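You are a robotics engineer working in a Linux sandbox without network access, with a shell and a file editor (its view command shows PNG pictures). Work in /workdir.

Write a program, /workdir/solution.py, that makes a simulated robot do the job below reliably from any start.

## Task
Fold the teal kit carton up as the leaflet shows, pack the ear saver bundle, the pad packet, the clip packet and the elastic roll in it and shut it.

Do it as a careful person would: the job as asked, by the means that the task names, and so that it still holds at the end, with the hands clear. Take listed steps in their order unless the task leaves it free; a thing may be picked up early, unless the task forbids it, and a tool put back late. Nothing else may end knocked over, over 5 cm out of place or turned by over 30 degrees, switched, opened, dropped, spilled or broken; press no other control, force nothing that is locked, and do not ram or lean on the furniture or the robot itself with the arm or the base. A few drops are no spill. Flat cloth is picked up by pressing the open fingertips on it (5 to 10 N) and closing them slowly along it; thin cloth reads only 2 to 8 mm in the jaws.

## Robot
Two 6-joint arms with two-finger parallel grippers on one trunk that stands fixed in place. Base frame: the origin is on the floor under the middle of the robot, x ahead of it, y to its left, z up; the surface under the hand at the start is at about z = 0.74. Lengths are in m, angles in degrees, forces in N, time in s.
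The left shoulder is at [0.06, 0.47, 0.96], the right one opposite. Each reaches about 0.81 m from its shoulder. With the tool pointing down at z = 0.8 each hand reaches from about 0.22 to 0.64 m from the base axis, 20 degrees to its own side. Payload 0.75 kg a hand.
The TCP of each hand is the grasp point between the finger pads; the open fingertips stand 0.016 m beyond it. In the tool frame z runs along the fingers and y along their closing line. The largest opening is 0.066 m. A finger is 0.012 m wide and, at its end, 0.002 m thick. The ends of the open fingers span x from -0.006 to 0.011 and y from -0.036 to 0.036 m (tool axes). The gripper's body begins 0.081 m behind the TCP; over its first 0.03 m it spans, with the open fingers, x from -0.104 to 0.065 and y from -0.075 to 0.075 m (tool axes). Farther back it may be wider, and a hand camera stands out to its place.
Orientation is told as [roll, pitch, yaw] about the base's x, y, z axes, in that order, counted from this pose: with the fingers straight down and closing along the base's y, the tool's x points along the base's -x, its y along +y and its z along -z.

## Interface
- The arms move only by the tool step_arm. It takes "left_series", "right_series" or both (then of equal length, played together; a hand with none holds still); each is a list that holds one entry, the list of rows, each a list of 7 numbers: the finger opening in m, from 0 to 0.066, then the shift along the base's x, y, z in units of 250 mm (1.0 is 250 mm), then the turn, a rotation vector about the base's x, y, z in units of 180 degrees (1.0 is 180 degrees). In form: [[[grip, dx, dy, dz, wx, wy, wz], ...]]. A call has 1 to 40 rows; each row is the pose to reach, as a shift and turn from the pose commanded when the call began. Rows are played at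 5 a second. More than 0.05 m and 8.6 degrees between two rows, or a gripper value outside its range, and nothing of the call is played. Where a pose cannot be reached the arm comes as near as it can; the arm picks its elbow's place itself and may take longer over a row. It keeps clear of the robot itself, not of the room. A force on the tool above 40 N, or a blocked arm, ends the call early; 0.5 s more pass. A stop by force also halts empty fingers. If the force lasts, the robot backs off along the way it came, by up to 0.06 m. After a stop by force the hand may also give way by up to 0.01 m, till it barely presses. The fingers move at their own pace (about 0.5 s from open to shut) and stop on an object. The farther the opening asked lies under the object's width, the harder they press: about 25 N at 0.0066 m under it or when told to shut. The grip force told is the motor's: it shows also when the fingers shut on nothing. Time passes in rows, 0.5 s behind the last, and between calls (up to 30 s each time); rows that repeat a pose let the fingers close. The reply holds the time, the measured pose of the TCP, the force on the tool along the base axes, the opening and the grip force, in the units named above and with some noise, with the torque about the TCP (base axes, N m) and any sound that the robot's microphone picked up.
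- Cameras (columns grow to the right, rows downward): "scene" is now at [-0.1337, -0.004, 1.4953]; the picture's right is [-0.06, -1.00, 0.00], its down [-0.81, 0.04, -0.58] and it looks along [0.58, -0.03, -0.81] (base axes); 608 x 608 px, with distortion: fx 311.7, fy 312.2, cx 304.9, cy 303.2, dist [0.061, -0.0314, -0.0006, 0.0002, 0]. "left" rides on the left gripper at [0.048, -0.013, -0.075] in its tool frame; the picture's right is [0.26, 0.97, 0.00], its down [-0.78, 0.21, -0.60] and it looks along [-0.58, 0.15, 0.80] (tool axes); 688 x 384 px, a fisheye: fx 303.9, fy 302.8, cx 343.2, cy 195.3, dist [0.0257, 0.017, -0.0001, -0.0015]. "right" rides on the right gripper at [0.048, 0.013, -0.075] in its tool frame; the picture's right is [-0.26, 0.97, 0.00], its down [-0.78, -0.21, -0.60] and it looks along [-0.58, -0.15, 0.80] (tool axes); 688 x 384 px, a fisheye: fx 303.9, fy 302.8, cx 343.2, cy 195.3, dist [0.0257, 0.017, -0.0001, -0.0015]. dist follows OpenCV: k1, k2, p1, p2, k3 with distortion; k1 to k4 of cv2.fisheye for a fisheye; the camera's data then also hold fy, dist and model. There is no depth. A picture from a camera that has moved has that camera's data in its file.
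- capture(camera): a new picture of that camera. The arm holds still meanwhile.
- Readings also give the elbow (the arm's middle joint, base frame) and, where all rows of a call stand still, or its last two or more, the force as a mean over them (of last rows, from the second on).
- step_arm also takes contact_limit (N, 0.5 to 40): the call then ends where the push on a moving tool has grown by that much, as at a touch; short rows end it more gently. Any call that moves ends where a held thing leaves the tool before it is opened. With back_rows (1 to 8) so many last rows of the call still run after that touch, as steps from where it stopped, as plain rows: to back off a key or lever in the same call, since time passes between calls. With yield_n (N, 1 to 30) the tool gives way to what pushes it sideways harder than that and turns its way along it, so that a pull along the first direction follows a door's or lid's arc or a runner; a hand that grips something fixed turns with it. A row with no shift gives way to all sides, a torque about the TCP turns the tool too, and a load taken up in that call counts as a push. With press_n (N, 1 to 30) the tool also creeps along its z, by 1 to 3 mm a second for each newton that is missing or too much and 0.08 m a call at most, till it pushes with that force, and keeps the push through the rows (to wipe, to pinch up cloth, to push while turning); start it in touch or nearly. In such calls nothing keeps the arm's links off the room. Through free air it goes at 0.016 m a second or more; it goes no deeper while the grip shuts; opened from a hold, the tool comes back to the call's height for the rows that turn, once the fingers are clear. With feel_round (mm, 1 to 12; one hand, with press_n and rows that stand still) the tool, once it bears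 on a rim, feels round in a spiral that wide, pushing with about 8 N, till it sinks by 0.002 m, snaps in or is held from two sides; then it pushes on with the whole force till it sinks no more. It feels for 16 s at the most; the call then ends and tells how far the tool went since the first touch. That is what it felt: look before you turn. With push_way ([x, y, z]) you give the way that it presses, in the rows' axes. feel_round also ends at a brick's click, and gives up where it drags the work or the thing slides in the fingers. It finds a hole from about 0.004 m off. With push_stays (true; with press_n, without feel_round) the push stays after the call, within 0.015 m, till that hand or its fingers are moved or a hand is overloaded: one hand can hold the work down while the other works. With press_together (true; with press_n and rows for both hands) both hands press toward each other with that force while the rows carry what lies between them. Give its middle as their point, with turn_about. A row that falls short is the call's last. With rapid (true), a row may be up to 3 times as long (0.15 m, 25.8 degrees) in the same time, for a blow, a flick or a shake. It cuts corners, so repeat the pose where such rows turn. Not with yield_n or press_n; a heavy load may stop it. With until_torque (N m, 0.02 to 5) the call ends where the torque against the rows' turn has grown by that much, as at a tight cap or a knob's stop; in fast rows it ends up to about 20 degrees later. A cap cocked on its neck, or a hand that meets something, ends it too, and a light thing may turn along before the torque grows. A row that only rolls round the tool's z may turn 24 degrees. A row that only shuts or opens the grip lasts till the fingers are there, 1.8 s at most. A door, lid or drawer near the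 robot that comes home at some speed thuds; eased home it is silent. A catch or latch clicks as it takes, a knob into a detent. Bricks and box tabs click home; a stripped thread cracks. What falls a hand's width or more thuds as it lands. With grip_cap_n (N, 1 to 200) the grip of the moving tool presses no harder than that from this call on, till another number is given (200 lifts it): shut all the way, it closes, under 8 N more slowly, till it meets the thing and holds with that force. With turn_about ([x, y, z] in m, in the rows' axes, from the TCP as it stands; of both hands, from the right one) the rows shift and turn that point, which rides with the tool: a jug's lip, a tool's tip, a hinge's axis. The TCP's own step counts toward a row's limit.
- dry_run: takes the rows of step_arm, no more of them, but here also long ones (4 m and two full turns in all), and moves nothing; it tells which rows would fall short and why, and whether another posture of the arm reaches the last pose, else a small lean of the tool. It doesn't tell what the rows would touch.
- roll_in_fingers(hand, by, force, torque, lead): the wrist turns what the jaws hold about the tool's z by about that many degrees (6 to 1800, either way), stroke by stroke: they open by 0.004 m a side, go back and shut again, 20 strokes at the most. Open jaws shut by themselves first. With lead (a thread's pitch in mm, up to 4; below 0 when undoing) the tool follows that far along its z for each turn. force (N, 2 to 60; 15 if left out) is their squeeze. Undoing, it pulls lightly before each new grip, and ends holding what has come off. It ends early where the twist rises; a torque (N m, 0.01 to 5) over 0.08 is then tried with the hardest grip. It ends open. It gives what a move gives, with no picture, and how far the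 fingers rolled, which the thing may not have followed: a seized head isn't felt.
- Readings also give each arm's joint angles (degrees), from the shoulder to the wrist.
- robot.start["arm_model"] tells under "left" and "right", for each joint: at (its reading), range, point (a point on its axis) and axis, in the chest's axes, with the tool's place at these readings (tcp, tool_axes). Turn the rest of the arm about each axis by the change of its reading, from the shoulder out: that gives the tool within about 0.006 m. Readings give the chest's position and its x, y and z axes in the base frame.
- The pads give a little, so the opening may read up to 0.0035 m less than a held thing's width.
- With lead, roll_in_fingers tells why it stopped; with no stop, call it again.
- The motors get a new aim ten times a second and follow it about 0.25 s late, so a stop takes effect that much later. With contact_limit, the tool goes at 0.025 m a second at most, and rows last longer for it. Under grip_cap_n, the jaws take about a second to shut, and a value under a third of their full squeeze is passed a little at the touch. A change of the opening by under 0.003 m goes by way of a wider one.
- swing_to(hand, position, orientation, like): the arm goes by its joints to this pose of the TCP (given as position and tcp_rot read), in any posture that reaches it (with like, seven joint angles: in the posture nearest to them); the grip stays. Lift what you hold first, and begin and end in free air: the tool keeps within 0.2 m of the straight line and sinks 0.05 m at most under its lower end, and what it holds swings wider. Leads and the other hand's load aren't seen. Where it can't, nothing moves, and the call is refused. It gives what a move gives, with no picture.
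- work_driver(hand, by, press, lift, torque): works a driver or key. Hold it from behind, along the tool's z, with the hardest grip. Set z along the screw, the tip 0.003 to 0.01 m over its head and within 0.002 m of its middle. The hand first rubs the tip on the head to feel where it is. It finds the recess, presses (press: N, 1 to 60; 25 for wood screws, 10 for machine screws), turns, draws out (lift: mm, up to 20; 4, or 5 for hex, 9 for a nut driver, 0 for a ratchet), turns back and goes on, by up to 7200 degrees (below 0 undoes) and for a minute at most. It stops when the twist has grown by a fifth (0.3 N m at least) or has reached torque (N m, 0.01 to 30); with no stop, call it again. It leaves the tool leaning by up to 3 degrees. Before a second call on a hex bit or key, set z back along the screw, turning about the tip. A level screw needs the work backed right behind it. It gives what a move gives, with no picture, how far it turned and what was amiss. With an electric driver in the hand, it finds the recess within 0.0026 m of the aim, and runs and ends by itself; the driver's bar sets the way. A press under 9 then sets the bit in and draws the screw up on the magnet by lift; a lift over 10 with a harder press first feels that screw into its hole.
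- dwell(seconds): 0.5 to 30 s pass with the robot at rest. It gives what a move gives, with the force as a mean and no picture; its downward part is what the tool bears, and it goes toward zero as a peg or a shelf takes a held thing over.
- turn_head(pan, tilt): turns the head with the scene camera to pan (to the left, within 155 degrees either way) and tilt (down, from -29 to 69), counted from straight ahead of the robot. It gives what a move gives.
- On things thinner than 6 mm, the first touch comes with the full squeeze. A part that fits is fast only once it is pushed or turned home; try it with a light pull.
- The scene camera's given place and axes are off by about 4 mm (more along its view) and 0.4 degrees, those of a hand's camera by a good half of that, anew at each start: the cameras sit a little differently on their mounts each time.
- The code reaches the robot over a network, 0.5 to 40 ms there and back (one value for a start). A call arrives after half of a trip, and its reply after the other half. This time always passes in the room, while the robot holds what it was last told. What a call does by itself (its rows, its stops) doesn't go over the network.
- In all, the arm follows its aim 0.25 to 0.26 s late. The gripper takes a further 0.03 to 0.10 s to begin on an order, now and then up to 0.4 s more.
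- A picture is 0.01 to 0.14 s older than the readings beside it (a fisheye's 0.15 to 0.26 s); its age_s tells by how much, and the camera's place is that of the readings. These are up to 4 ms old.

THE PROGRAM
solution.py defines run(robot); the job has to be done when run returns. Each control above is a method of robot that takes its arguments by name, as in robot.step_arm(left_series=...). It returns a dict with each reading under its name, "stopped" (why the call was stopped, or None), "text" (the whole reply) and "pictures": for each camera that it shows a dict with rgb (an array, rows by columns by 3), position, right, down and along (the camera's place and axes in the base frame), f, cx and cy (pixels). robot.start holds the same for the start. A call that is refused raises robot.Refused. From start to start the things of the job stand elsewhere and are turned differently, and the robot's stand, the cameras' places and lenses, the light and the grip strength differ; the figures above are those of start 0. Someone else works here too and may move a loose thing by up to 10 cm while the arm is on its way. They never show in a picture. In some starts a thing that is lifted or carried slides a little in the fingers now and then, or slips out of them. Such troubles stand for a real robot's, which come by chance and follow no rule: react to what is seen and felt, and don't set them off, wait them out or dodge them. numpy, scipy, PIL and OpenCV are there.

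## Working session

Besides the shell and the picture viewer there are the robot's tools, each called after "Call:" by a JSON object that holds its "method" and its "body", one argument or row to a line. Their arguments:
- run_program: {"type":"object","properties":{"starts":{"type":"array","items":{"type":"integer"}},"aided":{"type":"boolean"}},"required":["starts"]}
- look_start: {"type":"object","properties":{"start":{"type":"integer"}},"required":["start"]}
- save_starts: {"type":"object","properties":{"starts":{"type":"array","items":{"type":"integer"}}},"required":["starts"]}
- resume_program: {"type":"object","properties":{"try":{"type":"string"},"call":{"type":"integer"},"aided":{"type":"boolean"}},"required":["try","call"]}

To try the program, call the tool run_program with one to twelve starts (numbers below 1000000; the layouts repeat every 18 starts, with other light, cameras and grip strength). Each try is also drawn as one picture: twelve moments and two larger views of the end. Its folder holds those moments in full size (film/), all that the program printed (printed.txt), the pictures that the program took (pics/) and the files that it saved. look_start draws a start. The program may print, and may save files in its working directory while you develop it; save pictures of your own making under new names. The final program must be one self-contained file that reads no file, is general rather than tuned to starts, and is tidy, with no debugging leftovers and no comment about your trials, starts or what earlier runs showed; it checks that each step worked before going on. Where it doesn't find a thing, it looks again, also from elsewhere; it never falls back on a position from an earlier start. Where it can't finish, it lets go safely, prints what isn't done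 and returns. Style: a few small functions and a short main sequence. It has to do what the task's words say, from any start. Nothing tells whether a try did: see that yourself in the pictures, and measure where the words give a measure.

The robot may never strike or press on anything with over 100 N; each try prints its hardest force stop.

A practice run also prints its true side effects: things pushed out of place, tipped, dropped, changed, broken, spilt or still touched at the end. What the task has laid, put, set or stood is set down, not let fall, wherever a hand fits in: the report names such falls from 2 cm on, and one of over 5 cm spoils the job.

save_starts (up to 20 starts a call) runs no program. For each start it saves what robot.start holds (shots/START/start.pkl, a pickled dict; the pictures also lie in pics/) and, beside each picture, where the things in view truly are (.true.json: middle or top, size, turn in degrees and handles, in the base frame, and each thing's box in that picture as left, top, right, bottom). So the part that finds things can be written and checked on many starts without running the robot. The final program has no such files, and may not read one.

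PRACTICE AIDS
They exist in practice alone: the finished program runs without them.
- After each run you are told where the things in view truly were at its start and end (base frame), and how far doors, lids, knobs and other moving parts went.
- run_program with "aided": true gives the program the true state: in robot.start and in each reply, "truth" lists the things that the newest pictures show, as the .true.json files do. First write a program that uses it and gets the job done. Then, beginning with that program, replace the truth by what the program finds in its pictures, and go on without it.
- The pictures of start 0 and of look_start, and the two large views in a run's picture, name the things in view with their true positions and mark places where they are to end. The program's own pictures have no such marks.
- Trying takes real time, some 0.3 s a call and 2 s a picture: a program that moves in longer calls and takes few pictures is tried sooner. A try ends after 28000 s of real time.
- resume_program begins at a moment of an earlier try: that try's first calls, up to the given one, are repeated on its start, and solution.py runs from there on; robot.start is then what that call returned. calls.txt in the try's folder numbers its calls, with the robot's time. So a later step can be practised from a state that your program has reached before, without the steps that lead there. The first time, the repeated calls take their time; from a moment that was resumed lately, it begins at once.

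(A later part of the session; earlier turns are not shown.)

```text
start 333: the program ran to its end; ended at 874 s after 453 calls; force stops 2, the hardest at 40 N; side effects: none; picture: runs/113_start333/film.png
truly, at the start (base frame, m): teal kit carton middle [0.416, -0.192, 0.741], turned 147.0 degrees; ear saver bundle middle [0.381, 0.146, 0.75], turned -176.0 degrees; teal kit carton inside top [0.415, -0.194, 0.743], turned 147.0 degrees; pad packet middle [0.519, 0.286, 0.751], turned 116.0 degrees; clip packet middle [0.238, 0.269, 0.751], turned -61.0 degrees; elastic roll middle [0.574, 0.088, 0.75], turned -160.0 degrees; wide pad middle [0.245, 0.38, 0.749], turned -85.0 degrees; teal kit carton right side middle [0.313, -0.125, 0.741], turned to 0.0 degrees (shut 90.0, open 0.0); teal kit carton right front ear middle [0.383, -0.018, 0.741], turned to -0.0 degrees (shut 90.0, open 0.0); teal kit carton right back ear middle [0.243, -0.232, 0.741], turned to 0.0 degrees (shut 90.0, open 0.0); teal kit carton front wall middle [0.486, -0.085, 0.741], turned to -0.0 degrees (shut 90.0, open 0.0); wide pad middle [0.245, 0.45, 0.749], turned -88.0 degrees; shield visor middle [0.499, 0.49, 0.82], turned -93.0 degrees; teal kit carton wall top middle [0.503, -0.06, 0.741], turned to -0.0 degrees (shut 90.0, open 0.0); teal kit carton back wall middle [0.346, -0.3, 0.741], turned to -0.0 degrees (shut 90.0, open 0.0); chin guard middle [0.391, 0.49, 0.747], turned -88.0 degrees
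truly, at the end (base frame, m): teal kit carton middle [0.37, -0.018, 0.741], turned 179.0 degrees; teal kit carton inside top [0.37, -0.02, 0.743], turned 179.0 degrees; wide pad middle [0.245, 0.38, 0.749], turned -85.0 degrees; wide pad middle [0.245, 0.45, 0.749], turned -88.0 degrees; temple pad middle [0.3, 0.515, 0.749], turned -86.0 degrees; wide pad middle [0.245, 0.52, 0.749], turned -94.0 degrees; chin guard middle [0.391, 0.49, 0.747], turned -88.0 degrees; shield visor middle [0.499, 0.49, 0.82], turned -93.0 degrees; temple pad middle [0.3, 0.58, 0.749], turned -93.0 degrees; wide pad middle [0.245, 0.59, 0.749], turned -87.0 degrees; teal kit carton back wall middle [0.367, -0.121, 0.768], turned to 87.7 degrees (shut 90.0, open 0.0); teal kit carton wall top middle [0.372, 0.08, 0.794], turned to 90.8 degrees (shut 90.0, open 0.0); teal kit carton front wall middle [0.372, 0.084, 0.768], turned to 89.5 degrees (shut 90.0, open 0.0); teal kit carton inner wall middle [0.372, 0.077, 0.768], turned to 88.4 degrees (shut 90.0, open 0.0); teal kit carton lid middle [0.37, -0.025, 0.792], turned to 93.6 degrees (shut 90.0, open 0.0); teal kit carton right lid wing middle [0.281, -0.02, 0.771], turned to 98.8 degrees (shut 90.0, open 0.0)
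truly, parts that move: teal kit carton right side turns from 90 (shut) to 0 (open) degrees: 0 at the start, -0.1 to 148 on the way, 91.1 at the end; teal kit carton right front ear turns from 90 (shut) to 0 (open) degrees: -0 at the start, -27.8 to 148.6 on the way, 89.6 at the end; teal kit carton right back ear turns from 90 (shut) to 0 (open) degrees: 0 at the start, -27.8 to 172 on the way, 89.5 at the end; teal kit carton front wall turns from 90 (shut) to 0 (open) degrees: -0 at the start, -0.3 to 90.5 on the way, 89.5 at the end; teal kit carton wall top turns from 90 (shut) to 0 (open) degrees: -0 at the start, -0.1 to 91.1 on the way, 90.8 at the end; teal kit carton back wall turns from 90 (shut) to 0 (open) degrees: -0 at the start, -2.6 to 90.5 on the way, 87.7 at the end; teal kit carton lid turns from 90 (shut) to 0 (open) degrees: 0 at the start, -1.6 to 93.6 on the way, 93.6 at the end; teal kit carton left lid wing turns from 90 (shut) to 0 (open) degrees: 0 at the start, 0 to 164 on the way, 94 at the end

start 334: the program ran to its end; ended at 846 s after 425 calls; force stops 1, the hardest at 40 N; side effects: none; picture: runs/113_start334/film.png
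truly, at the start (base frame, m): teal kit carton middle [0.315, -0.141, 0.741], turned -176.0 degrees; ear saver bundle middle [0.256, 0.166, 0.75], turned 128.0 degrees; teal kit carton inside top [0.315, -0.142, 0.743], turned -176.0 degrees; pad packet middle [0.483, 0.163, 0.751], turned 15.0 degrees; clip packet middle [0.577, 0.136, 0.751], turned -96.0 degrees; elastic roll middle [0.552, 0.015, 0.75], turned -52.0 degrees; teal kit carton inner wall middle [0.303, 0.046, 0.741], turned to 0.0 degrees (shut 90.0, open 0.0); teal kit carton wall top middle [0.305, 0.017, 0.741], turned to -0.0 degrees (shut 90.0, open 0.0); teal kit carton front wall middle [0.307, -0.013, 0.741], turned to -0.0 degrees (shut 90.0, open 0.0); teal kit carton right side middle [0.192, -0.148, 0.741], turned to 0.0 degrees (shut 90.0, open 0.0); teal kit carton right front ear middle [0.184, -0.021, 0.741], turned to -0.0 degrees (shut 90.0, open 0.0); teal kit carton left front ear middle [0.43, -0.006, 0.741], turned to -0.0 degrees (shut 90.0, open 0.0); teal kit carton left side middle [0.438, -0.133, 0.741], turned to 0.0 degrees (shut 90.0, open 0.0); wide pad middle [0.245, 0.38, 0.749], turned -85.0 degrees; teal kit carton back wall middle [0.323, -0.269, 0.741], turned to -0.0 degrees (shut 90.0, open 0.0); teal kit carton right back ear middle [0.2, -0.276, 0.741], turned to 0.0 degrees (shut 90.0, open 0.0)
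truly, at the end (base frame, m): teal kit carton middle [0.382, -0.015, 0.741], turned -179.0 degrees; teal kit carton inside top [0.382, -0.017, 0.743], turned -179.0 degrees; wide pad middle [0.245, 0.38, 0.749], turned -85.0 degrees; wide pad middle [0.245, 0.45, 0.749], turned -88.0 degrees; temple pad middle [0.3, 0.515, 0.749], turned -86.0 degrees; chin guard middle [0.391, 0.49, 0.747], turned -88.0 degrees; wide pad middle [0.245, 0.52, 0.749], turned -94.0 degrees; shield visor middle [0.499, 0.49, 0.82], turned -93.0 degrees; temple pad middle [0.3, 0.58, 0.749], turned -93.0 degrees; wide pad middle [0.245, 0.59, 0.749], turned -87.0 degrees; teal kit carton back wall middle [0.384, -0.117, 0.768], turned to 87.7 degrees (shut 90.0, open 0.0); teal kit carton wall top middle [0.381, 0.084, 0.795], turned to 88.0 degrees (shut 90.0, open 0.0); teal kit carton front wall middle [0.381, 0.087, 0.768], turned to 89.5 degrees (shut 90.0, open 0.0); teal kit carton inner wall middle [0.381, 0.08, 0.769], turned to 91.2 degrees (shut 90.0, open 0.0); teal kit carton lid middle [0.382, -0.022, 0.793], turned to 93.3 degrees (shut 90.0, open 0.0); teal kit carton right lid wing middle [0.293, -0.02, 0.772], turned to 97.4 degrees (shut 90.0, open 0.0)
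truly, parts that move: teal kit carton inner wall turns from 90 (shut) to 0 (open) degrees: 0 at the start, -0.1 to 109.4 on the way, 91.2 at the end; teal kit carton wall top turns from 90 (shut) to 0 (open) degrees: -0 at the start, -0.1 to 96.8 on the way, 88 at the end; teal kit carton front wall turns from 90 (shut) to 0 (open) degrees: -0 at the start, -0 to 90.5 on the way, 89.5 at the end; teal kit carton right side turns from 90 (shut) to 0 (open) degrees: 0 at the start, 0 to 150.3 on the way, 91.2 at the end; teal kit carton right front ear turns from 90 (shut) to 0 (open) degrees: -0 at the start, -36.1 to 155.1 on the way, 89.6 at the end; teal kit carton left front ear turns from 90 (shut) to 0 (open) degrees: -0 at the start, -10.1 to 153 on the way, 89.6 at the end; teal kit carton left side turns from 90 (shut) to 0 (open) degrees: 0 at the start, -0.1 to 140.9 on the way, 89.4 at the end; teal kit carton back wall turns from 90 (shut) to 0 (open) degrees: -0 at the start, -3.4 to 90.5 on the way, 87.7 at the end

start 335: the program ran to its end; ended at 1182 s after 676 calls; force stops 2, the hardest at 40 N; side effects: none; picture: runs/113_start335/film.png
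truly, at the start (base frame, m): teal kit carton middle [0.391, -0.295, 0.741], turned -172.0 degrees; ear saver bundle middle [0.412, 0.113, 0.75], turned 125.0 degrees; teal kit carton inside top [0.391, -0.297, 0.743], turned -172.0 degrees; pad packet middle [0.528, 0.105, 0.751], turned -135.0 degrees; clip packet middle [0.264, 0.209, 0.751], turned -22.0 degrees; elastic roll middle [0.288, 0.068, 0.75], turned -68.0 degrees; teal kit carton front wall middle [0.373, -0.168, 0.741], turned to -0.0 degrees (shut 90.0, open 0.0); teal kit carton wall top middle [0.369, -0.139, 0.741], turned to -0.0 degrees (shut 90.0, open 0.0); teal kit carton inner wall middle [0.365, -0.11, 0.741], turned to 0.0 degrees (shut 90.0, open 0.0); wide pad middle [0.245, 0.28, 0.749], turned -85.0 degrees; teal kit carton left front ear middle [0.495, -0.153, 0.741], turned to -0.0 degrees (shut 90.0, open 0.0); teal kit carton right front ear middle [0.252, -0.186, 0.741], turned to -0.0 degrees (shut 90.0, open 0.0); shield visor middle [0.499, 0.39, 0.82], turned -93.0 degrees; teal kit carton left side middle [0.513, -0.279, 0.741], turned to 0.0 degrees (shut 90.0, open 0.0); teal kit carton right side middle [0.269, -0.312, 0.741], turned to 0.0 degrees (shut 90.0, open 0.0); chin guard middle [0.391, 0.39, 0.747], turned -88.0 degrees
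truly, at the end (base frame, m): teal kit carton middle [0.414, 0.088, 0.741], turned -178.0 degrees; ear saver bundle middle [0.412, 0.14, 0.753], turned -176.0 degrees; teal kit carton inside top [0.414, 0.087, 0.743], turned -178.0 degrees; pad packet middle [0.458, 0.067, 0.754], turned 94.0 degrees; clip packet middle [0.375, 0.03, 0.754], turned 93.0 degrees; elastic roll middle [0.372, 0.089, 0.753], turned -125.0 degrees; teal kit carton wall top middle [0.41, 0.187, 0.794], turned to 92.6 degrees (shut 90.0, open 0.0); teal kit carton front wall middle [0.41, 0.19, 0.768], turned to 89.5 degrees (shut 90.0, open 0.0); teal kit carton inner wall middle [0.41, 0.183, 0.768], turned to 86.6 degrees (shut 90.0, open 0.0); shield visor middle [0.489, 0.398, 0.82], turned -105.0 degrees; chin guard middle [0.391, 0.39, 0.747], turned -88.0 degrees; teal kit carton left side middle [0.51, 0.092, 0.768], turned to 90.8 degrees (shut 90.0, open 0.0); teal kit carton right side middle [0.317, 0.084, 0.768], turned to 89.5 degrees (shut 90.0, open 0.0); wide pad middle [0.245, 0.28, 0.749], turned -85.0 degrees; wide pad middle [0.245, 0.35, 0.749], turned -88.0 degrees; temple pad middle [0.3, 0.415, 0.749], turned -86.0 degrees
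truly, parts that move: teal kit carton front wall turns from 90 (shut) to 0 (open) degrees: -0 at the start, -0 to 90.5 on the way, 89.5 at the end; teal kit carton wall top turns from 90 (shut) to 0 (open) degrees: -0 at the start, -0.1 to 92.8 on the way, 92.6 at the end; teal kit carton inner wall turns from 90 (shut) to 0 (open) degrees: 0 at the start, -0.1 to 110 on the way, 86.6 at the end; teal kit carton left front ear turns from 90 (shut) to 0 (open) degrees: -0 at the start, -18.4 to 151.3 on the way, 89.6 at the end; teal kit carton right front ear turns from 90 (shut) to 0 (open) degrees: -0 at the start, -32.5 to 148.9 on the way, 89.6 at the end; teal kit carton left side turns from 90 (shut) to 0 (open) degrees: 0 at the start, -0.1 to 144.5 on the way, 90.8 at the end; teal kit carton right side turns from 90 (shut) to 0 (open) degrees: 0 at the start, 0 to 149.3 on the way, 89.5 at the end; teal kit carton right back ear turns from 90 (shut) to 0 (open) degrees: 0 at the start, -32.9 to 172 on the way, 88.6 at the end

start 336: the program ran to its end; ended at 909 s after 460 calls; force stops 1, the hardest at 40 N; side effects: none; picture: runs/113_start336/film.png
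truly, at the start (base frame, m): teal kit carton middle [0.493, -0.318, 0.741], turned 175.0 degrees; ear saver bundle middle [0.324, 0.075, 0.75], turned -142.0 degrees; teal kit carton inside top [0.493, -0.32, 0.743], turned 175.0 degrees; pad packet middle [0.482, 0.094, 0.751], turned -176.0 degrees; clip packet middle [0.574, -0.042, 0.751], turned -116.0 degrees; elastic roll middle [0.472, -0.047, 0.75], turned -58.0 degrees; teal kit carton right side middle [0.37, -0.307, 0.741], turned to 0.0 degrees (shut 90.0, open 0.0); teal kit carton back wall middle [0.481, -0.446, 0.741], turned to -0.0 degrees (shut 90.0, open 0.0); teal kit carton right back ear middle [0.359, -0.434, 0.741], turned to 0.0 degrees (shut 90.0, open 0.0); teal kit carton front wall middle [0.505, -0.191, 0.741], turned to -0.0 degrees (shut 90.0, open 0.0); teal kit carton left side middle [0.616, -0.33, 0.741], turned to 0.0 degrees (shut 90.0, open 0.0); teal kit carton right front ear middle [0.382, -0.18, 0.741], turned to -0.0 degrees (shut 90.0, open 0.0); teal kit carton left back ear middle [0.604, -0.457, 0.741], turned to 0.0 degrees (shut 90.0, open 0.0); teal kit carton wall top middle [0.508, -0.161, 0.741], turned to -0.0 degrees (shut 90.0, open 0.0); teal kit carton lid middle [0.47, -0.569, 0.741], turned to 0.0 degrees (shut 90.0, open 0.0); teal kit carton inner wall middle [0.511, -0.132, 0.741], turned to 0.0 degrees (shut 90.0, open 0.0)
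truly, at the end (base frame, m): teal kit carton middle [0.377, -0.024, 0.741], turned -180.0 degrees; teal kit carton inside top [0.377, -0.025, 0.743], turned -180.0 degrees; wide pad middle [0.295, 0.37, 0.749], turned -94.0 degrees; wide pad middle [0.295, 0.44, 0.749], turned -87.0 degrees; temple pad middle [0.35, 0.43, 0.749], turned -93.0 degrees; temple pad middle [0.35, 0.365, 0.749], turned -86.0 degrees; wide pad middle [0.295, 0.3, 0.749], turned -88.0 degrees; chin guard middle [0.441, 0.34, 0.747], turned -88.0 degrees; wide pad middle [0.295, 0.23, 0.749], turned -85.0 degrees; shield visor middle [0.549, 0.34, 0.82], turned -93.0 degrees; teal kit carton back wall middle [0.378, -0.126, 0.768], turned to 87.7 degrees (shut 90.0, open 0.0); teal kit carton wall top middle [0.377, 0.075, 0.794], turned to 92.0 degrees (shut 90.0, open 0.0); teal kit carton front wall middle [0.377, 0.078, 0.768], turned to 89.5 degrees (shut 90.0, open 0.0); teal kit carton inner wall middle [0.377, 0.071, 0.768], turned to 87.3 degrees (shut 90.0, open 0.0); teal kit carton lid middle [0.377, -0.031, 0.792], turned to 93.5 degrees (shut 90.0, open 0.0); teal kit carton right lid wing middle [0.289, -0.028, 0.772], turned to 99.2 degrees (shut 90.0, open 0.0)
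truly, parts that move: teal kit carton right side turns from 90 (shut) to 0 (open) degrees: 0 at the start, 0 to 149.4 on the way, 91.2 at the end; teal kit carton back wall turns from 90 (shut) to 0 (open) degrees: -0 at the start, -3.1 to 90.5 on the way, 87.7 at the end; teal kit carton right back ear turns from 90 (shut) to 0 (open) degrees: 0 at the start, -32.1 to 172 on the way, 89.5 at the end; teal kit carton front wall turns from 90 (shut) to 0 (open) degrees: -0 at the start, -0 to 90.5 on the way, 89.5 at the end; teal kit carton left side turns from 90 (shut) to 0 (open) degrees: 0 at the start, -0.1 to 144.2 on the way, 90.8 at the end; teal kit carton right front ear turns from 90 (shut) to 0 (open) degrees: -0 at the start, -31.7 to 153.4 on the way, 89.6 at the end; teal kit carton left back ear turns from 90 (shut) to 0 (open) degrees: 0 at the start, -18 to 172 on the way, 89.5 at the end; teal kit carton wall top turns from 90 (shut) to 0 (open) degrees: -0 at the start, -0.1 to 94.5 on the way, 92 at the end

start 337: the program ran to its end; ended at 951 s after 481 calls; force stops 1, the hardest at 40 N; side effects: none; picture: runs/113_start337/film.png
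truly, at the start (base frame, m): teal kit carton middle [0.419, -0.347, 0.741], turned 159.0 degrees; ear saver bundle middle [0.415, 0.153, 0.75], turned -166.0 degrees; teal kit carton inside top [0.419, -0.349, 0.743], turned 159.0 degrees; pad packet middle [0.492, -0.039, 0.751], turned 26.0 degrees; clip packet middle [0.616, -0.043, 0.751], turned -139.0 degrees; elastic roll middle [0.37, -0.008, 0.75], turned -162.0 degrees; teal kit carton right front ear middle [0.349, -0.184, 0.741], turned to -0.0 degrees (shut 90.0, open 0.0); wide pad middle [0.295, 0.23, 0.749], turned -85.0 degrees; teal kit carton inner wall middle [0.486, -0.172, 0.741], turned to 0.0 degrees (shut 90.0, open 0.0); teal kit carton back wall middle [0.374, -0.467, 0.741], turned to -0.0 degrees (shut 90.0, open 0.0); teal kit carton wall top middle [0.475, -0.199, 0.741], turned to -0.0 degrees (shut 90.0, open 0.0); teal kit carton left back ear middle [0.489, -0.51, 0.741], turned to 0.0 degrees (shut 90.0, open 0.0); teal kit carton left side middle [0.534, -0.391, 0.741], turned to 0.0 degrees (shut 90.0, open 0.0); teal kit carton front wall middle [0.465, -0.227, 0.741], turned to -0.0 degrees (shut 90.0, open 0.0); teal kit carton right back ear middle [0.259, -0.423, 0.741], turned to 0.0 degrees (shut 90.0, open 0.0); teal kit carton right side middle [0.304, -0.303, 0.741], turned to 0.0 degrees (shut 90.0, open 0.0)
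truly, at the end (base frame, m): teal kit carton middle [0.374, -0.018, 0.741], turned 179.0 degrees; teal kit carton inside top [0.373, -0.019, 0.743], turned 179.0 degrees; wide pad middle [0.295, 0.37, 0.749], turned -94.0 degrees; wide pad middle [0.295, 0.44, 0.749], turned -87.0 degrees; temple pad middle [0.35, 0.43, 0.749], turned -93.0 degrees; temple pad middle [0.35, 0.365, 0.749], turned -86.0 degrees; wide pad middle [0.295, 0.3, 0.749], turned -88.0 degrees; chin guard middle [0.441, 0.34, 0.747], turned -88.0 degrees; wide pad middle [0.295, 0.23, 0.749], turned -85.0 degrees; shield visor middle [0.549, 0.34, 0.82], turned -93.0 degrees; teal kit carton back wall middle [0.372, -0.12, 0.768], turned to 87.7 degrees (shut 90.0, open 0.0); teal kit carton wall top middle [0.375, 0.081, 0.794], turned to 92.3 degrees (shut 90.0, open 0.0); teal kit carton front wall middle [0.375, 0.084, 0.768], turned to 89.5 degrees (shut 90.0, open 0.0); teal kit carton inner wall middle [0.375, 0.077, 0.768], turned to 86.9 degrees (shut 90.0, open 0.0); teal kit carton lid flap middle [0.375, 0.073, 0.769], turned to 86.5 degrees (shut 90.0, open 0.0); teal kit carton lid middle [0.373, -0.025, 0.793], turned to 93.3 degrees (shut 90.0, open 0.0)
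truly, parts that move: teal kit carton right front ear turns from 90 (shut) to 0 (open) degrees: -0 at the start, -29.3 to 151.5 on the way, 89.6 at the end; teal kit carton inner wall turns from 90 (shut) to 0 (open) degrees: 0 at the start, -0.1 to 110 on the way, 86.9 at the end; teal kit carton back wall turns from 90 (shut) to 0 (open) degrees: -0 at the start, -2.5 to 90.5 on the way, 87.7 at the end; teal kit carton wall top turns from 90 (shut) to 0 (open) degrees: -0 at the start, -0.1 to 96.4 on the way, 92.3 at the end; teal kit carton left back ear turns from 90 (shut) to 0 (open) degrees: 0 at the start, -20.4 to 172 on the way, 89.5 at the end; teal kit carton left side turns from 90 (shut) to 0 (open) degrees: 0 at the start, -0.1 to 145.3 on the way, 91 at the end; teal kit carton front wall turns from 90 (shut) to 0 (open) degrees: -0 at the start, -0.1 to 90.5 on the way, 89.5 at the end; teal kit carton right back ear turns from 90 (shut) to 0 (open) degrees: 0 at the start, -29.8 to 172 on the way, 89.5 at the end

start 338: the program ran to its end; ended at 924 s after 476 calls; force stops 0; side effects: none; picture: runs/113_start338/film.png
truly, at the start (base frame, m): teal kit carton middle [0.41, -0.268, 0.741], turned -149.0 degrees; ear saver bundle middle [0.314, 0.107, 0.75], turned -76.0 degrees; teal kit carton inside top [0.411, -0.27, 0.743], turned -149.0 degrees; pad packet middle [0.519, -0.006, 0.751], turned -108.0 degrees; clip packet middle [0.425, 0.132, 0.751], turned -82.0 degrees; elastic roll middle [0.399, 0.039, 0.75], turned 87.0 degrees; teal kit carton front wall middle [0.343, -0.158, 0.741], turned to -0.0 degrees (shut 90.0, open 0.0); teal kit carton wall top middle [0.328, -0.133, 0.741], turned to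 -0.0 degrees (shut 90.0, open 0.0); teal kit carton inner wall middle [0.313, -0.108, 0.741], turned to 0.0 degrees (shut 90.0, open 0.0); teal kit carton right front ear middle [0.239, -0.223, 0.741], turned to -0.0 degrees (shut 90.0, open 0.0); wide pad middle [0.295, 0.23, 0.749], turned -85.0 degrees; teal kit carton right side middle [0.304, -0.332, 0.741], turned to 0.0 degrees (shut 90.0, open 0.0); teal kit carton left front ear middle [0.449, -0.095, 0.741], turned to -0.0 degrees (shut 90.0, open 0.0); teal kit carton left side middle [0.515, -0.204, 0.741], turned to 0.0 degrees (shut 90.0, open 0.0); wide pad middle [0.295, 0.3, 0.749], turned -88.0 degrees; teal kit carton back wall middle [0.476, -0.378, 0.741], turned to -0.0 degrees (shut 90.0, open 0.0)
truly, at the end (base frame, m): teal kit carton middle [0.369, -0.012, 0.741], turned 180.0 degrees; teal kit carton inside top [0.369, -0.014, 0.743], turned 180.0 degrees; wide pad middle [0.295, 0.37, 0.749], turned -94.0 degrees; wide pad middle [0.295, 0.44, 0.749], turned -87.0 degrees; temple pad middle [0.35, 0.365, 0.749], turned -86.0 degrees; temple pad middle [0.35, 0.43, 0.749], turned -93.0 degrees; wide pad middle [0.295, 0.3, 0.749], turned -88.0 degrees; chin guard middle [0.441, 0.34, 0.747], turned -88.0 degrees; wide pad middle [0.295, 0.23, 0.749], turned -85.0 degrees; shield visor middle [0.549, 0.34, 0.82], turned -93.0 degrees; teal kit carton back wall middle [0.369, -0.115, 0.768], turned to 87.7 degrees (shut 90.0, open 0.0); teal kit carton wall top middle [0.369, 0.086, 0.794], turned to 92.9 degrees (shut 90.0, open 0.0); teal kit carton front wall middle [0.369, 0.09, 0.768], turned to 89.5 degrees (shut 90.0, open 0.0); teal kit carton inner wall middle [0.369, 0.083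, 0.768], turned to 86.4 degrees (shut 90.0, open 0.0); teal kit carton lid middle [0.369, -0.019, 0.793], turned to 93.4 degrees (shut 90.0, open 0.0); teal kit carton right lid wing middle [0.281, -0.016, 0.772], turned to 99.3 degrees (shut 90.0, open 0.0)
truly, parts that move: teal kit carton front wall turns from 90 (shut) to 0 (open) degrees: -0 at the start, -0 to 90.5 on the way, 89.5 at the end; teal kit carton wall top turns from 90 (shut) to 0 (open) degrees: -0 at the start, -0.1 to 93.2 on the way, 92.9 at the end; teal kit carton inner wall turns from 90 (shut) to 0 (open) degrees: 0 at the start, -0.1 to 109.7 on the way, 86.4 at the end; teal kit carton right front ear turns from 90 (shut) to 0 (open) degrees: -0 at the start, -33.6 to 149.8 on the way, 89.6 at the end; teal kit carton right side turns from 90 (shut) to 0 (open) degrees: 0 at the start, -0.1 to 149.7 on the way, 90.4 at the end; teal kit carton left front ear turns from 90 (shut) to 0 (open) degrees: -0 at the start, -15.8 to 154.3 on the way, 89.6 at the end; teal kit carton left side turns from 90 (shut) to 0 (open) degrees: 0 at the start, -0.1 to 143.4 on the way, 91.1 at the end; teal kit carton back wall turns from 90 (shut) to 0 (open) degrees: -0 at the start, -3.3 to 90.5 on the way, 87.7 at the end

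start 340: the program ran to its end; ended at 644 s after 333 calls; force stops 1, the hardest at 40 N; side effects: kit box front is still touched; kit box inner is still touched; picture: runs/113_start340/film.png
truly, at the start (base frame, m): teal kit carton middle [0.319, -0.16, 0.741], turned 172.0 degrees; ear saver bundle middle [0.297, 0.149, 0.75], turned -81.0 degrees; teal kit carton inside top [0.319, -0.162, 0.743], turned 172.0 degrees; pad packet middle [0.541, 0.161, 0.751], turned -109.0 degrees; clip packet middle [0.338, 0.27, 0.751], turned -143.0 degrees; elastic roll middle [0.408, 0.134, 0.75], turned -61.0 degrees; teal kit carton front wall middle [0.338, -0.033, 0.741], turned to -0.0 degrees (shut 90.0, open 0.0); teal kit carton wall top middle [0.342, -0.003, 0.741], turned to -0.0 degrees (shut 90.0, open 0.0); teal kit carton inner wall middle [0.346, 0.026, 0.741], turned to 0.0 degrees (shut 90.0, open 0.0); teal kit carton left front ear middle [0.459, -0.052, 0.741], turned to -0.0 degrees (shut 90.0, open 0.0); teal kit carton right front ear middle [0.216, -0.016, 0.741], turned to -0.0 degrees (shut 90.0, open 0.0); teal kit carton left side middle [0.441, -0.178, 0.741], turned to 0.0 degrees (shut 90.0, open 0.0); teal kit carton right side middle [0.197, -0.142, 0.741], turned to 0.0 degrees (shut 90.0, open 0.0); teal kit carton back wall middle [0.3, -0.287, 0.741], turned to -0.0 degrees (shut 90.0, open 0.0); teal kit carton left back ear middle [0.422, -0.304, 0.741], turned to 0.0 degrees (shut 90.0, open 0.0); teal kit carton right back ear middle [0.179, -0.268, 0.741], turned to 0.0 degrees (shut 90.0, open 0.0)
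truly, at the end (base frame, m): teal kit carton middle [0.362, 0.006, 0.742], turned 178.0 degrees; ear saver bundle middle [0.298, 0.176, 0.75], turned -91.0 degrees; teal kit carton inside top [0.362, 0.005, 0.743], turned 178.0 degrees; pad packet middle [0.541, 0.161, 0.751], turned -109.0 degrees; clip packet middle [0.338, 0.27, 0.751], turned -143.0 degrees; elastic roll middle [0.408, 0.169, 0.75], turned -112.0 degrees; teal kit carton front wall middle [0.366, 0.108, 0.768], turned to 89.9 degrees (shut 90.0, open 0.0); teal kit carton inner wall middle [0.366, 0.101, 0.77], turned to 104.2 degrees (shut 90.0, open 0.0); teal kit carton wall top middle [0.366, 0.104, 0.795], turned to 76.1 degrees (shut 90.0, open 0.0); teal kit carton right back ear middle [0.292, -0.089, 0.767], turned to 91.2 degrees (shut 90.0, open 0.0); teal kit carton right side middle [0.267, 0.01, 0.768], turned to 91.3 degrees (shut 90.0, open 0.0); teal kit carton left side middle [0.458, 0.003, 0.768], turned to 90.9 degrees (shut 90.0, open 0.0); teal kit carton back wall middle [0.357, -0.122, 0.742], turned to 0.0 degrees (shut 90.0, open 0.0); teal kit carton left back ear middle [0.425, -0.095, 0.768], turned to 89.6 degrees (shut 90.0, open 0.0); teal kit carton right lid wing middle [0.239, -0.244, 0.742], turned to 0.3 degrees (shut 90.0, open 0.0); teal kit carton lid middle [0.353, -0.245, 0.742], turned to -0.0 degrees (shut 90.0, open 0.0)
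truly, parts that move: teal kit carton front wall turns from 90 (shut) to 0 (open) degrees: -0 at the start, -0 to 90.5 on the way, 89.9 at the end; teal kit carton wall top turns from 90 (shut) to 0 (open) degrees: -0 at the start, -0.1 to 90.1 on the way, 76.1 at the end; teal kit carton inner wall turns from 90 (shut) to 0 (open) degrees: 0 at the start, -0.1 to 109.9 on the way, 104.2 at the end; teal kit carton left front ear turns from 90 (shut) to 0 (open) degrees: -0 at the start, -16.7 to 151.1 on the way, 89.6 at the end; teal kit carton right front ear turns from 90 (shut) to 0 (open) degrees: -0 at the start, -29.9 to 148.7 on the way, 89.6 at the end; teal kit carton left side turns from 90 (shut) to 0 (open) degrees: 0 at the start, -0.1 to 143.8 on the way, 90.9 at the end; teal kit carton right side turns from 90 (shut) to 0 (open) degrees: 0 at the start, 0 to 148.7 on the way, 91.3 at the end; teal kit carton back wall turns from 90 (shut) to 0 (open) degrees: -0 at the start, -2.7 to 1.5 on the way, 0 at the end

start 341: the program ran to its end; ended at 1043 s after 576 calls; force stops 3, the hardest at 40 N; side effects: none; picture: runs/113_start341/film.png
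truly, at the start (base frame, m): teal kit carton middle [0.311, -0.159, 0.741], turned 170.0 degrees; ear saver bundle middle [0.248, 0.143, 0.75], turned -76.0 degrees; teal kit carton inside top [0.311, -0.161, 0.743], turned 170.0 degrees; pad packet middle [0.297, 0.274, 0.751], turned -135.0 degrees; clip packet middle [0.352, 0.132, 0.751], turned -80.0 degrees; elastic roll middle [0.443, 0.167, 0.75], turned -6.0 degrees; teal kit carton front wall middle [0.333, -0.033, 0.741], turned to -0.0 degrees (shut 90.0, open 0.0); teal kit carton wall top middle [0.339, -0.004, 0.741], turned to -0.0 degrees (shut 90.0, open 0.0); teal kit carton inner wall middle [0.344, 0.025, 0.741], turned to -0.0 degrees (shut 90.0, open 0.0); teal kit carton left front ear middle [0.454, -0.055, 0.741], turned to -0.0 degrees (shut 90.0, open 0.0); teal kit carton left side middle [0.433, -0.181, 0.741], turned to 0.0 degrees (shut 90.0, open 0.0); teal kit carton right front ear middle [0.212, -0.013, 0.741], turned to -0.0 degrees (shut 90.0, open 0.0); teal kit carton right side middle [0.19, -0.138, 0.741], turned to -0.0 degrees (shut 90.0, open 0.0); teal kit carton back wall middle [0.289, -0.286, 0.741], turned to -0.0 degrees (shut 90.0, open 0.0); teal kit carton left back ear middle [0.411, -0.306, 0.741], turned to 0.0 degrees (shut 90.0, open 0.0); teal kit carton right back ear middle [0.168, -0.264, 0.741], turned to 0.0 degrees (shut 90.0, open 0.0)
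truly, at the end (base frame, m): teal kit carton middle [0.413, 0.049, 0.741], turned -175.0 degrees; ear saver bundle middle [0.409, 0.098, 0.753], turned 6.0 degrees; teal kit carton inside top [0.413, 0.047, 0.743], turned -175.0 degrees; pad packet middle [0.456, 0.031, 0.754], turned 96.0 degrees; clip packet middle [0.376, -0.008, 0.754], turned -84.0 degrees; elastic roll middle [0.372, 0.051, 0.753], turned -50.0 degrees; teal kit carton wall top middle [0.404, 0.147, 0.794], turned to 92.5 degrees (shut 90.0, open 0.0); teal kit carton front wall middle [0.404, 0.15, 0.768], turned to 89.5 degrees (shut 90.0, open 0.0); teal kit carton inner wall middle [0.405, 0.143, 0.768], turned to 86.7 degrees (shut 90.0, open 0.0); teal kit carton left side middle [0.509, 0.057, 0.768], turned to 89.6 degrees (shut 90.0, open 0.0); teal kit carton right side middle [0.317, 0.041, 0.768], turned to 90.1 degrees (shut 90.0, open 0.0); teal kit carton lid flap middle [0.419, -0.029, 0.976], turned to 70.6 degrees (shut 90.0, open 0.0); teal kit carton left lid wing middle [0.509, -0.04, 0.878], turned to 99.3 degrees (shut 90.0, open 0.0); teal kit carton right lid wing middle [0.332, -0.055, 0.878], turned to 98.0 degrees (shut 90.0, open 0.0); teal kit carton lid middle [0.423, -0.068, 0.878], turned to 49.1 degrees (shut 90.0, open 0.0); wide pad middle [0.245, 0.38, 0.749], turned -85.0 degrees
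truly, parts that move: teal kit carton front wall turns from 90 (shut) to 0 (open) degrees: -0 at the start, -0 to 90.5 on the way, 89.5 at the end; teal kit carton wall top turns from 90 (shut) to 0 (open) degrees: -0 at the start, -0.1 to 96 on the way, 92.5 at the end; teal kit carton inner wall turns from 90 (shut) to 0 (open) degrees: -0 at the start, -0.1 to 109.1 on the way, 86.7 at the end; teal kit carton left front ear turns from 90 (shut) to 0 (open) degrees: -0 at the start, -22.1 to 154.9 on the way, 89.6 at the end; teal kit carton left side turns from 90 (shut) to 0 (open) degrees: 0 at the start, -0.2 to 145.9 on the way, 89.6 at the end; teal kit carton right front ear turns from 90 (shut) to 0 (open) degrees: -0 at the start, -32 to 151 on the way, 89.6 at the end; teal kit carton right side turns from 90 (shut) to 0 (open) degrees: -0 at the start, -0 to 149.3 on the way, 90.1 at the end; teal kit carton back wall turns from 90 (shut) to 0 (open) degrees: -0 at the start, -3.7 to 90.9 on the way, 51.2 at the end

start 344: the program ran to its end; ended at 1050 s after 569 calls; force stops 2, the hardest at 40 N; side effects: none; picture: runs/113_start344/film.png
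truly, at the start (base frame, m): teal kit carton middle [0.467, -0.305, 0.741], turned 160.0 degrees; ear saver bundle middle [0.326, 0.008, 0.75], turned -115.0 degrees; teal kit carton inside top [0.466, -0.306, 0.743], turned 160.0 degrees; pad packet middle [0.608, 0.105, 0.751], turned -16.0 degrees; clip packet middle [0.49, 0.074, 0.751], turned 0.0 degrees; elastic roll middle [0.497, -0.011, 0.75], turned -36.0 degrees; teal kit carton back wall middle [0.423, -0.425, 0.741], turned to -0.0 degrees (shut 90.0, open 0.0); teal kit carton left back ear middle [0.539, -0.467, 0.741], turned to 0.0 degrees (shut 90.0, open 0.0); teal kit carton left side middle [0.583, -0.347, 0.741], turned to 0.0 degrees (shut 90.0, open 0.0); teal kit carton right back ear middle [0.308, -0.382, 0.741], turned to 0.0 degrees (shut 90.0, open 0.0); teal kit carton right side middle [0.351, -0.262, 0.741], turned to 0.0 degrees (shut 90.0, open 0.0); teal kit carton lid middle [0.38, -0.54, 0.741], turned to 0.0 degrees (shut 90.0, open 0.0); teal kit carton front wall middle [0.511, -0.184, 0.741], turned to -0.0 degrees (shut 90.0, open 0.0); teal kit carton left lid wing middle [0.485, -0.583, 0.741], turned to 0.0 degrees (shut 90.0, open 0.0); teal kit carton right lid wing middle [0.273, -0.505, 0.741], turned to 0.0 degrees (shut 90.0, open 0.0); teal kit carton wall top middle [0.522, -0.156, 0.741], turned to -0.0 degrees (shut 90.0, open 0.0)
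truly, at the end (base frame, m): teal kit carton middle [0.381, 0.015, 0.741], turned 179.0 degrees; teal kit carton inside top [0.381, 0.013, 0.743], turned 179.0 degrees; wide pad middle [0.295, 0.37, 0.749], turned -94.0 degrees; wide pad middle [0.295, 0.44, 0.749], turned -87.0 degrees; temple pad middle [0.35, 0.43, 0.749], turned -93.0 degrees; temple pad middle [0.35, 0.365, 0.749], turned -86.0 degrees; wide pad middle [0.295, 0.3, 0.749], turned -88.0 degrees; chin guard middle [0.441, 0.34, 0.747], turned -88.0 degrees; wide pad middle [0.295, 0.23, 0.749], turned -85.0 degrees; shield visor middle [0.549, 0.341, 0.82], turned -93.0 degrees; teal kit carton wall top middle [0.383, 0.113, 0.794], turned to 94.8 degrees (shut 90.0, open 0.0); teal kit carton front wall middle [0.383, 0.117, 0.768], turned to 89.5 degrees (shut 90.0, open 0.0); teal kit carton inner wall middle [0.383, 0.11, 0.768], turned to 84.4 degrees (shut 90.0, open 0.0); teal kit carton back wall middle [0.378, -0.088, 0.768], turned to 87.8 degrees (shut 90.0, open 0.0); teal kit carton right side middle [0.285, 0.017, 0.768], turned to 91.0 degrees (shut 90.0, open 0.0); teal kit carton right lid wing middle [0.292, 0.013, 0.77], turned to 98.9 degrees (shut 90.0, open 0.0)
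truly, parts that move: teal kit carton back wall turns from 90 (shut) to 0 (open) degrees: -0 at the start, -3 to 90.5 on the way, 87.8 at the end; teal kit carton left back ear turns from 90 (shut) to 0 (open) degrees: 0 at the start, -20.6 to 172 on the way, 89.5 at the end; teal kit carton left side turns from 90 (shut) to 0 (open) degrees: 0 at the start, -0.2 to 145.3 on the way, 90.1 at the end; teal kit carton right back ear turns from 90 (shut) to 0 (open) degrees: 0 at the start, -37.1 to 172 on the way, 89.5 at the end; teal kit carton right side turns from 90 (shut) to 0 (open) degrees: 0 at the start, 0 to 150.6 on the way, 91 at the end; teal kit carton lid turns from 90 (shut) to 0 (open) degrees: 0 at the start, -2 to 94 on the way, 94 at the end; teal kit carton front wall turns from 90 (shut) to 0 (open) degrees: -0 at the start, -0 to 90.5 on the way, 89.5 at the end; teal kit carton left lid wing turns from 90 (shut) to 0 (open) degrees: 0 at the start, 0 to 172 on the way, 99.3 at the end
```

```bash
cd /workdir; for s in 335 341 344; do echo "#### $s"; sed -n '/== mark 10/,$p' runs/113_start$s/out.txt | cut -c1-120 | head -34; done; echo "#### 340"; sed -n '/== mark 5/,$p' runs/113_start340/out.txt | cut -c1-140 | head -50
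```

```text
#### 335
== mark 10 call 425 t 839.2 rs=89 C368,-17,741/180/0
428 see 365,-22/178.9 err -3,-5/-1.1 wt=85(91) iw=95(88) rfe=83(90) lbe=97(90)
431 lid up r e0,-1,0 F2 g65.8/0 bw=79 l=6 C368,-12,741/180/0
432 lid 70 r e1,0,2 F2 g65.8/0 bw=90 l=64 
435 see 367,-17/179.0 err -2,-5/-1.0 wt=85(91) iw=95(88) l=63(64) lf=71(68) rfe=83(90) lbe=97(90)
438 tuck l e2,2,-1 F-1 g66.1/0 bw=89 l=69 lf=114 C371,-10,741/180/0
440 tuck l e2,3,-1 F-2 g66.1/0 bw=90 
442 tuck l e2,2,-2 F-2 g66.1/0 l=72 
444 tuck l e2,2,-3 F-3 g66.1/0 l=77 lf=113 
445 83 r e2,-2,3 F4 g66.1/0 bw=87 l=80 lf=110 
448 see 369,-15/179.0 err -2,-6/-1.0 iw=95(88) l=80(80) lf=90(89) rfe=83(90) lbe=97(90)
451 see 369,-13/179.2 err -2,-6/-0.8 iw=95(88) l=80(80) lf=89(89) rfe=83(90) lbe=97(90) lfe=83(90)
454 tuck l e4,1,8 F8 g66.1/0 lbe=90 lf=89 C375,-10,741/180/0
456 tuck l e4,0,14 F12 g66.1/0 
458 tuck l e5,-2,19 F13 g66.1/0 
460 tuck l e6,-4,25 F20 g66.1/0 C377,-12,741/180/0
461 83 r e7,-8,2 F10 g65.8/0 
464 see 372,-6/178.4 err -2,-6/-0.6 iw=95(88) l=79(79) lf=68(69) rfe=83(90) lbe=97(90) lfe=82(90)
467 see 373,-2/178.4 err -2,-6/-0.6 iw=95(88) l=67(69) lf=69(69) rfe=83(90) lbe=97(90) lfe=82(90)
470 tuck l e3,2,-1 F-2 g66.1/0 l=72 lf=116 C378,6,741/179/0
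472 tuck l e2,1,-2 F-2 g66.1/0 l=73 
474 tuck l e1,1,-1 F-1 g66.1/0 
476 tuck l e1,2,-2 F-2 g66.1/0 l=75 lf=113 
477 83 r e3,-1,3 F4 g66.1/0 l=80 lf=120 
480 see 376,1/178.6 err -2,-5/-0.4 iw=95(88) l=81(81) lf=91(89) rfe=83(90) lbe=97(90) lfe=83(90)
482 shut l e8,-15,37 F24 g66.1/0 lf=89 
484 free l e0,0,0 F-2 g66.1/0 
487 see 376,1/178.4 err -2,-6/-0.6 iw=95(87) l=80(81) lf=90(89) rfe=83(90) lbe=97(90) lfe=82(90)
490 see 376,0/178.5 err -2,-7/-0.5 iw=95(87) rfe=84(90) lbe=97(90)
493 lid up r e0,0,0 F1 g65.8/0 
494 lid 70 r e0,-2,0 F0 g65.8/0 l=72 lf=69 C378,10,741/179/0
497 see 376,4/178.7 err -2,-6/-0.3 rlw=88(95) iw=95(87) l=70(72) lf=70(69) rfe=84(90) lbe=97(90)
500 tuck l e2,3,-1 F-2 g66.1/0 lf=116 C381,10,741/179/0
502 tuck l e2,2,-1 F-1 g66.1/0 
#### 341
== mark 10 call 413 t 805.6 C364,-19,741/180/0
416 see 370,-25/179.4 err 6,-6/-0.6 wt=85(93) iw=94(86) lbe=98(90)
419 lid up r e1,0,1 F-1 g65.7/0 bw=80 l=6 
420 lid 70 r e3,1,2 F0 g65.7/0 bw=91 lbe=93 l=64 
423 see 373,-22/179.8 err 7,-4/0.8 wt=86(93) iw=94(86) l=63(64) lf=71(68)
426 tuck l e0,1,-3 F-1 g66.0/0 lbe=91 l=66 lf=119 C369,-16,741/179/0
428 tuck l e0,2,-3 F-2 g66.0/0 l=68 lf=116 
430 tuck l e1,0,-1 F-2 g66.0/0 l=71 lf=120 
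432 tuck l e1,0,-1 F-2 g66.0/0 bw=88 l=76 lf=118 
433 83 r e2,-2,2 F4 g66.0/1 bw=87 rbe=92 l=80 lf=115 
436 see 374,-22/179.5 err 7,-5/-0.5 wt=86(93) iw=94(86) l=80(80) lf=89(89) rbe=101(91) lbe=98(91) lfe=84(90)
439 see 375,-21/179.8 err 8,-6/-0.2 wt=86(93) iw=94(86) l=81(80) lf=83(89) rbe=101(91) lbe=98(91) lfe=83(90)
442 tuck l e0,-2,6 F2 g66.0/0 lf=89 C368,-13,741/180/0
444 tuck l e2,-4,11 F4 g66.0/0 
446 tuck l e3,-7,16 F9 g66.0/0 
448 tuck l e4,-9,22 F11 g65.7/0 
449 83 r e1,0,1 F3 g66.0/1 bw=89 l=78 lf=92 
452 see 375,-19/179.7 err 7,-6/-0.3 wt=86(93) iw=94(86) l=79(78) lf=90(92) rbe=101(91) lbe=98(91) lfe=83(90)
455 see 375,-16/179.9 err 7,-5/-0.1 wt=87(93) iw=94(86) l=68(70) lf=69(70) rbe=101(91) lbe=98(91) lfe=82(90)
458 tuck l e2,2,-3 F-3 g66.0/0 bw=86 lbe=90 rbe=90 l=72 lf=116 C370,-9,741/180/0
460 tuck l e1,2,-1 F0 g66.0/0 l=74 
462 tuck l e0,3,-4 F-2 g66.0/0 lf=113 
464 tuck l e0,1,-1 F-2 g66.0/0 l=76 lf=115 
465 83 r e2,-1,2 F4 g66.0/1 l=80 lf=122 
468 see 377,-15/179.7 err 7,-5/-0.3 wt=87(93) iw=94(86) l=80(80) lf=69(70) rbe=101(89) lbe=98(90) lfe=83(90)
471 see 379,-11/179.9 err 7,-5/-0.1 wt=87(93) iw=94(86) l=69(71) lf=69(70) rbe=101(90) lbe=98(90) lfe=83(90)
473 free l e-1,-1,0 F-1 g66.0/0 bw=51 l=49 lf=70 C371,-5,741/180/0
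476 see 378,-9/180.1 err 7,-4/0.1 wt=85(93) iw=94(86) l=47(49) lf=70(70) rbe=101(89) lbe=98(89) lfe=82(90)
479 see 376,-11/180.3 err 5,-6/0.3 wt=85(93) iw=94(86) rbe=101(89) rfe=83(90) lbe=97(89)
482 lid up r e2,0,1 F0 g66.0/0 bw=53 l=52 
483 lid 70 r e8,4,20 F17 g65.1/0 bw=91 lbe=104 rbe=104 C373,-1,741/180/0
486 see 381,-5/180.2 err 7,-4/0.2 wt=86(93) iw=94(86) l=56(53) lf=66(70) rfe=83(90) lbe=97(104) lfe=83(90)
489 tuck l e2,2,-1 F-1 g66.0/0 lbe=100 rbe=101 l=59 lf=122 C377,6,741/181/0
491 tuck l e2,1,-1 F-2 g66.0/0 lf=115 
#### 344
== mark 10 call 471 t 906.5 
474 see 374,-21/180.2 err 7,-3/0.2 wt=85(92) iw=95(87)
477 lid up r e1,-1,1 F0 g65.3/0 bw=78 l=6 C367,-15,741/180/0
478 lid 70 r e1,-1,2 F0 g65.8/1 bw=90 l=67 
481 see 375,-15/180.1 err 8,-1/0.1 wt=85(92) iw=95(87) l=65(67) lf=72(69) rfe=83(90) lfe=83(90)
484 tuck l e2,1,1 F-1 g65.8/0 l=69 lf=114 C369,-13,741/180/0
486 tuck l e1,3,-2 F0 g66.0/0 l=71 lf=111 
488 tuck l e2,3,-1 F-1 g65.8/0 l=73 
490 tuck l e2,2,-1 F-1 g65.8/0 l=76 lf=113 C370,-11,741/180/0
491 83 r e4,0,5 F4 g65.8/0 l=78 
494 see 377,-9/179.5 err 8,-2/-0.5 wt=85(92) iw=95(87) l=80(80) lf=90(89) rfe=83(90) lfe=83(90)
497 see 377,-4/179.8 err 8,-2/-0.2 wt=85(92) iw=95(87) l=80(80) lf=89(89) rfe=83(90) lfe=82(90)
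500 tuck l e5,1,11 F10 g66.0/0 bw=86 lbe=89 rbe=90 l=81 lf=89 C372,-6,741/180/0
502 tuck l e5,0,17 F14 g66.0/1 
504 tuck l e6,-1,22 F20 g66.0/0 C374,-7,741/180/0
506 tuck l e7,-3,28 F22 g66.0/1 wt=95 iw=85 
STOP 4 stopped in row 4 (right hand): the force on the tool passed its limit at 40 N (t
510 83 r e8,-6,5 F20 g66.0/2 C376,-6,741/180/0
513 see 384,-3/179.3 err 9,-2/-0.7 wt=86(95) iw=95(84) l=79(80) lf=90(90) rfe=83(90) lfe=82(90)
516 see 383,1/179.4 err 8,-3/-0.6 wt=86(95) iw=95(84) l=80(81) lf=84(89) rfe=83(90) lfe=82(90)
519 tuck l e4,1,11 F8 g66.0/1 C378,1,741/179/0
521 tuck l e5,0,16 F14 g66.0/1 
523 tuck l e5,-1,22 F16 g66.0/1 
525 tuck l e6,-2,28 F23 g66.0/1 
526 83 r e5,-6,5 F12 g65.6/0 
529 see 385,1/179.0 err 8,-3/-0.0 wt=86(95) iw=95(84) l=79(80) lf=90(90) rfe=83(90) lfe=83(90)
532 see 386,5/179.2 err 8,-3/0.2 wt=86(95) iw=95(84) l=71(74) lf=70(70) rfe=83(90) lfe=82(90)
534 free l e-1,0,2 F0 g65.8/0 bw=52 l=50 lf=70 C378,9,741/179/0
537 see 386,8/179.4 err 8,-1/0.4 wt=84(95) iw=95(84) l=50(50) lf=70(70) rfe=83(90) lfe=82(90)
540 see 386,7/179.3 err 8,-2/0.3 wt=84(95) iw=95(84)
543 lid up r e0,0,-1 F0 g66.0/0 bw=54 l=54 
544 lid 70 r e1,0,1 F0 g66.0/0 bw=87 l=73 C378,13,741/179/0
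547 see 386,10/178.9 err 8,-3/-0.1 wt=84(95) iw=95(84) l=70(73) lf=69(70)
550 tuck l e3,1,0 F0 g65.8/0 l=74 lf=117 C381,14,741/179/0
#### 340
== mark 5 call 204 t 386.2 
209 under l e3,4,-1 F0 g0.0/19 rs=82 C375,-132,761/179/8
212 down l e0,1,0 F-1 g0.0/19 fw=3 wt=2 iw=2 rs=87 C373,-135,745/179/2
214 see 378,-126/179.4 err 5,9/0.4
216 hold r e-1,-2,1 F20 g0.0/20 fw=6 C373,-137,741/179/0
217 bent l e1,0,1 F-2 g0.0/19 fw=0 wt=44 
221 see 376,-130/178.9 err 2,9/0.9 wt=46(44)
226 under l e1,1,-2 F-2 g65.5/0 rs=81 C373,-138,762/178/9
229 down l e1,1,-2 F-2 g65.5/0 rs=87 C373,-139,747/178/3
231 see 379,-129/178.3 err 6,10/0.3
233 hold r e1,0,1 F17 g0.0/20 fw=14 C373,-139,741/178/0
236 bent l e1,0,-1 F-2 g0.0/18 fw=45 ls=79 rs=81 
240 see 373,-133/179.1 err 1,8/1.1 fw=46(45)
242 hold r e0,-2,1 F20 g0.0/20 C372,-141,741/178/0
245 see 374,-135/178.7 err 2,6/0.7
246 rolled l e4,-2,5 F0 g19.7/10 fw=89 wt=90 iw=72 lfe=90 rfe=90 ls=89 rs=89 
247 pinch l e3,-2,9 F0 g11.3/25 wt=69 iw=108 
== mark 6 call 250 t 500.6 wt=71 C373,-32,742/179/0
252 see 374,-24/179.6 err 1,8/0.6 rs=82(89) wt=85(71) iw=95(109) rfe=80(90) lfe=82(90)
STOP 5 stopped in row 5 (left hand): the held thing left the tool; the commanded pose i
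261 squared r e0,1,-1 F-3 g39.9/0 iw=103 lbe=90 C369,-30,742/177/0
266 squared r e-1,1,0 F-2 g40.1/0 rs=92 C373,-29,742/179/0
268 shear l e-3,0,-4 F2 g12.0/25 fw=90 wt=75 iw=105 C371,-27,742/179/0
269 back l e-4,4,-4 F10 g8.4/19 C370,-25,741/179/0
271 see 371,-17/179.4 err 1,8/0.4 wt=84(75) iw=94(106) rfe=80(90) lfe=82(90)
277 squared r e0,-1,0 F-2 g40.1/0 ls=91 
282 squared r e-2,-1,-2 F-3 g40.1/0 
284 shear l e-2,-1,-5 F2 g14.7/25 wt=78 iw=102 C367,-20,742/179/0
285 back l e-3,5,-5 F8 g8.4/25 wt=77 iw=104 C366,-17,741/179/0
287 see 368,-9/179.2 err 2,8/0.2 wt=84(77) iw=94(104) rfe=80(90) lfe=82(90)
293 squared r e0,0,1 F-2 g40.1/0 C364,-15,741/179/0
298 squared r e1,1,-1 F-1 g40.3/0 
300 shear l e-2,-2,-4 F4 g17.2/24 wt=79 iw=102 C362,-13,743/179/1
301 back l e-3,4,-4 F11 g8.4/25 wt=76 iw=105 C360,-10,741/179/0
303 see 365,-1/179.0 err 5,9/-0.0 wt=84(76) iw=94(105) rfe=80(90) lfe=82(90)
309 squared r e0,0,-1 F-2 g40.1/0 
314 squared r e1,1,0 F-3 g40.1/0 C363,-9,741/178/0
316 shear l e-2,-2,-5 F1 g14.7/26 wt=78 iw=102 C361,-5,742/178/0
317 back l e-4,5,-4 F7 g8.4/25 wt=77 iw=104 C359,-2,741/178/0
319 see 365,7/178.5 err 6,9/0.5 wt=84(77) iw=94(104) rfe=80(90) lfe=82(90)
325 squared r e0,0,-1 F-2 g40.1/0 C358,1,741/177/0
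330 squared r e-1,0,0 F-1 g40.3/0 C364,2,741/178/0
332 shear l e-1,-1,-3 F3 g17.4/25 wt=79 iw=102 bw=2 C363,5,744/178/2
333 back l e-3,5,-5 F4 g8.4/25 wt=76 iw=104 bw=0 C362,6,742/178/0
FAILED the tabs would not click home
```

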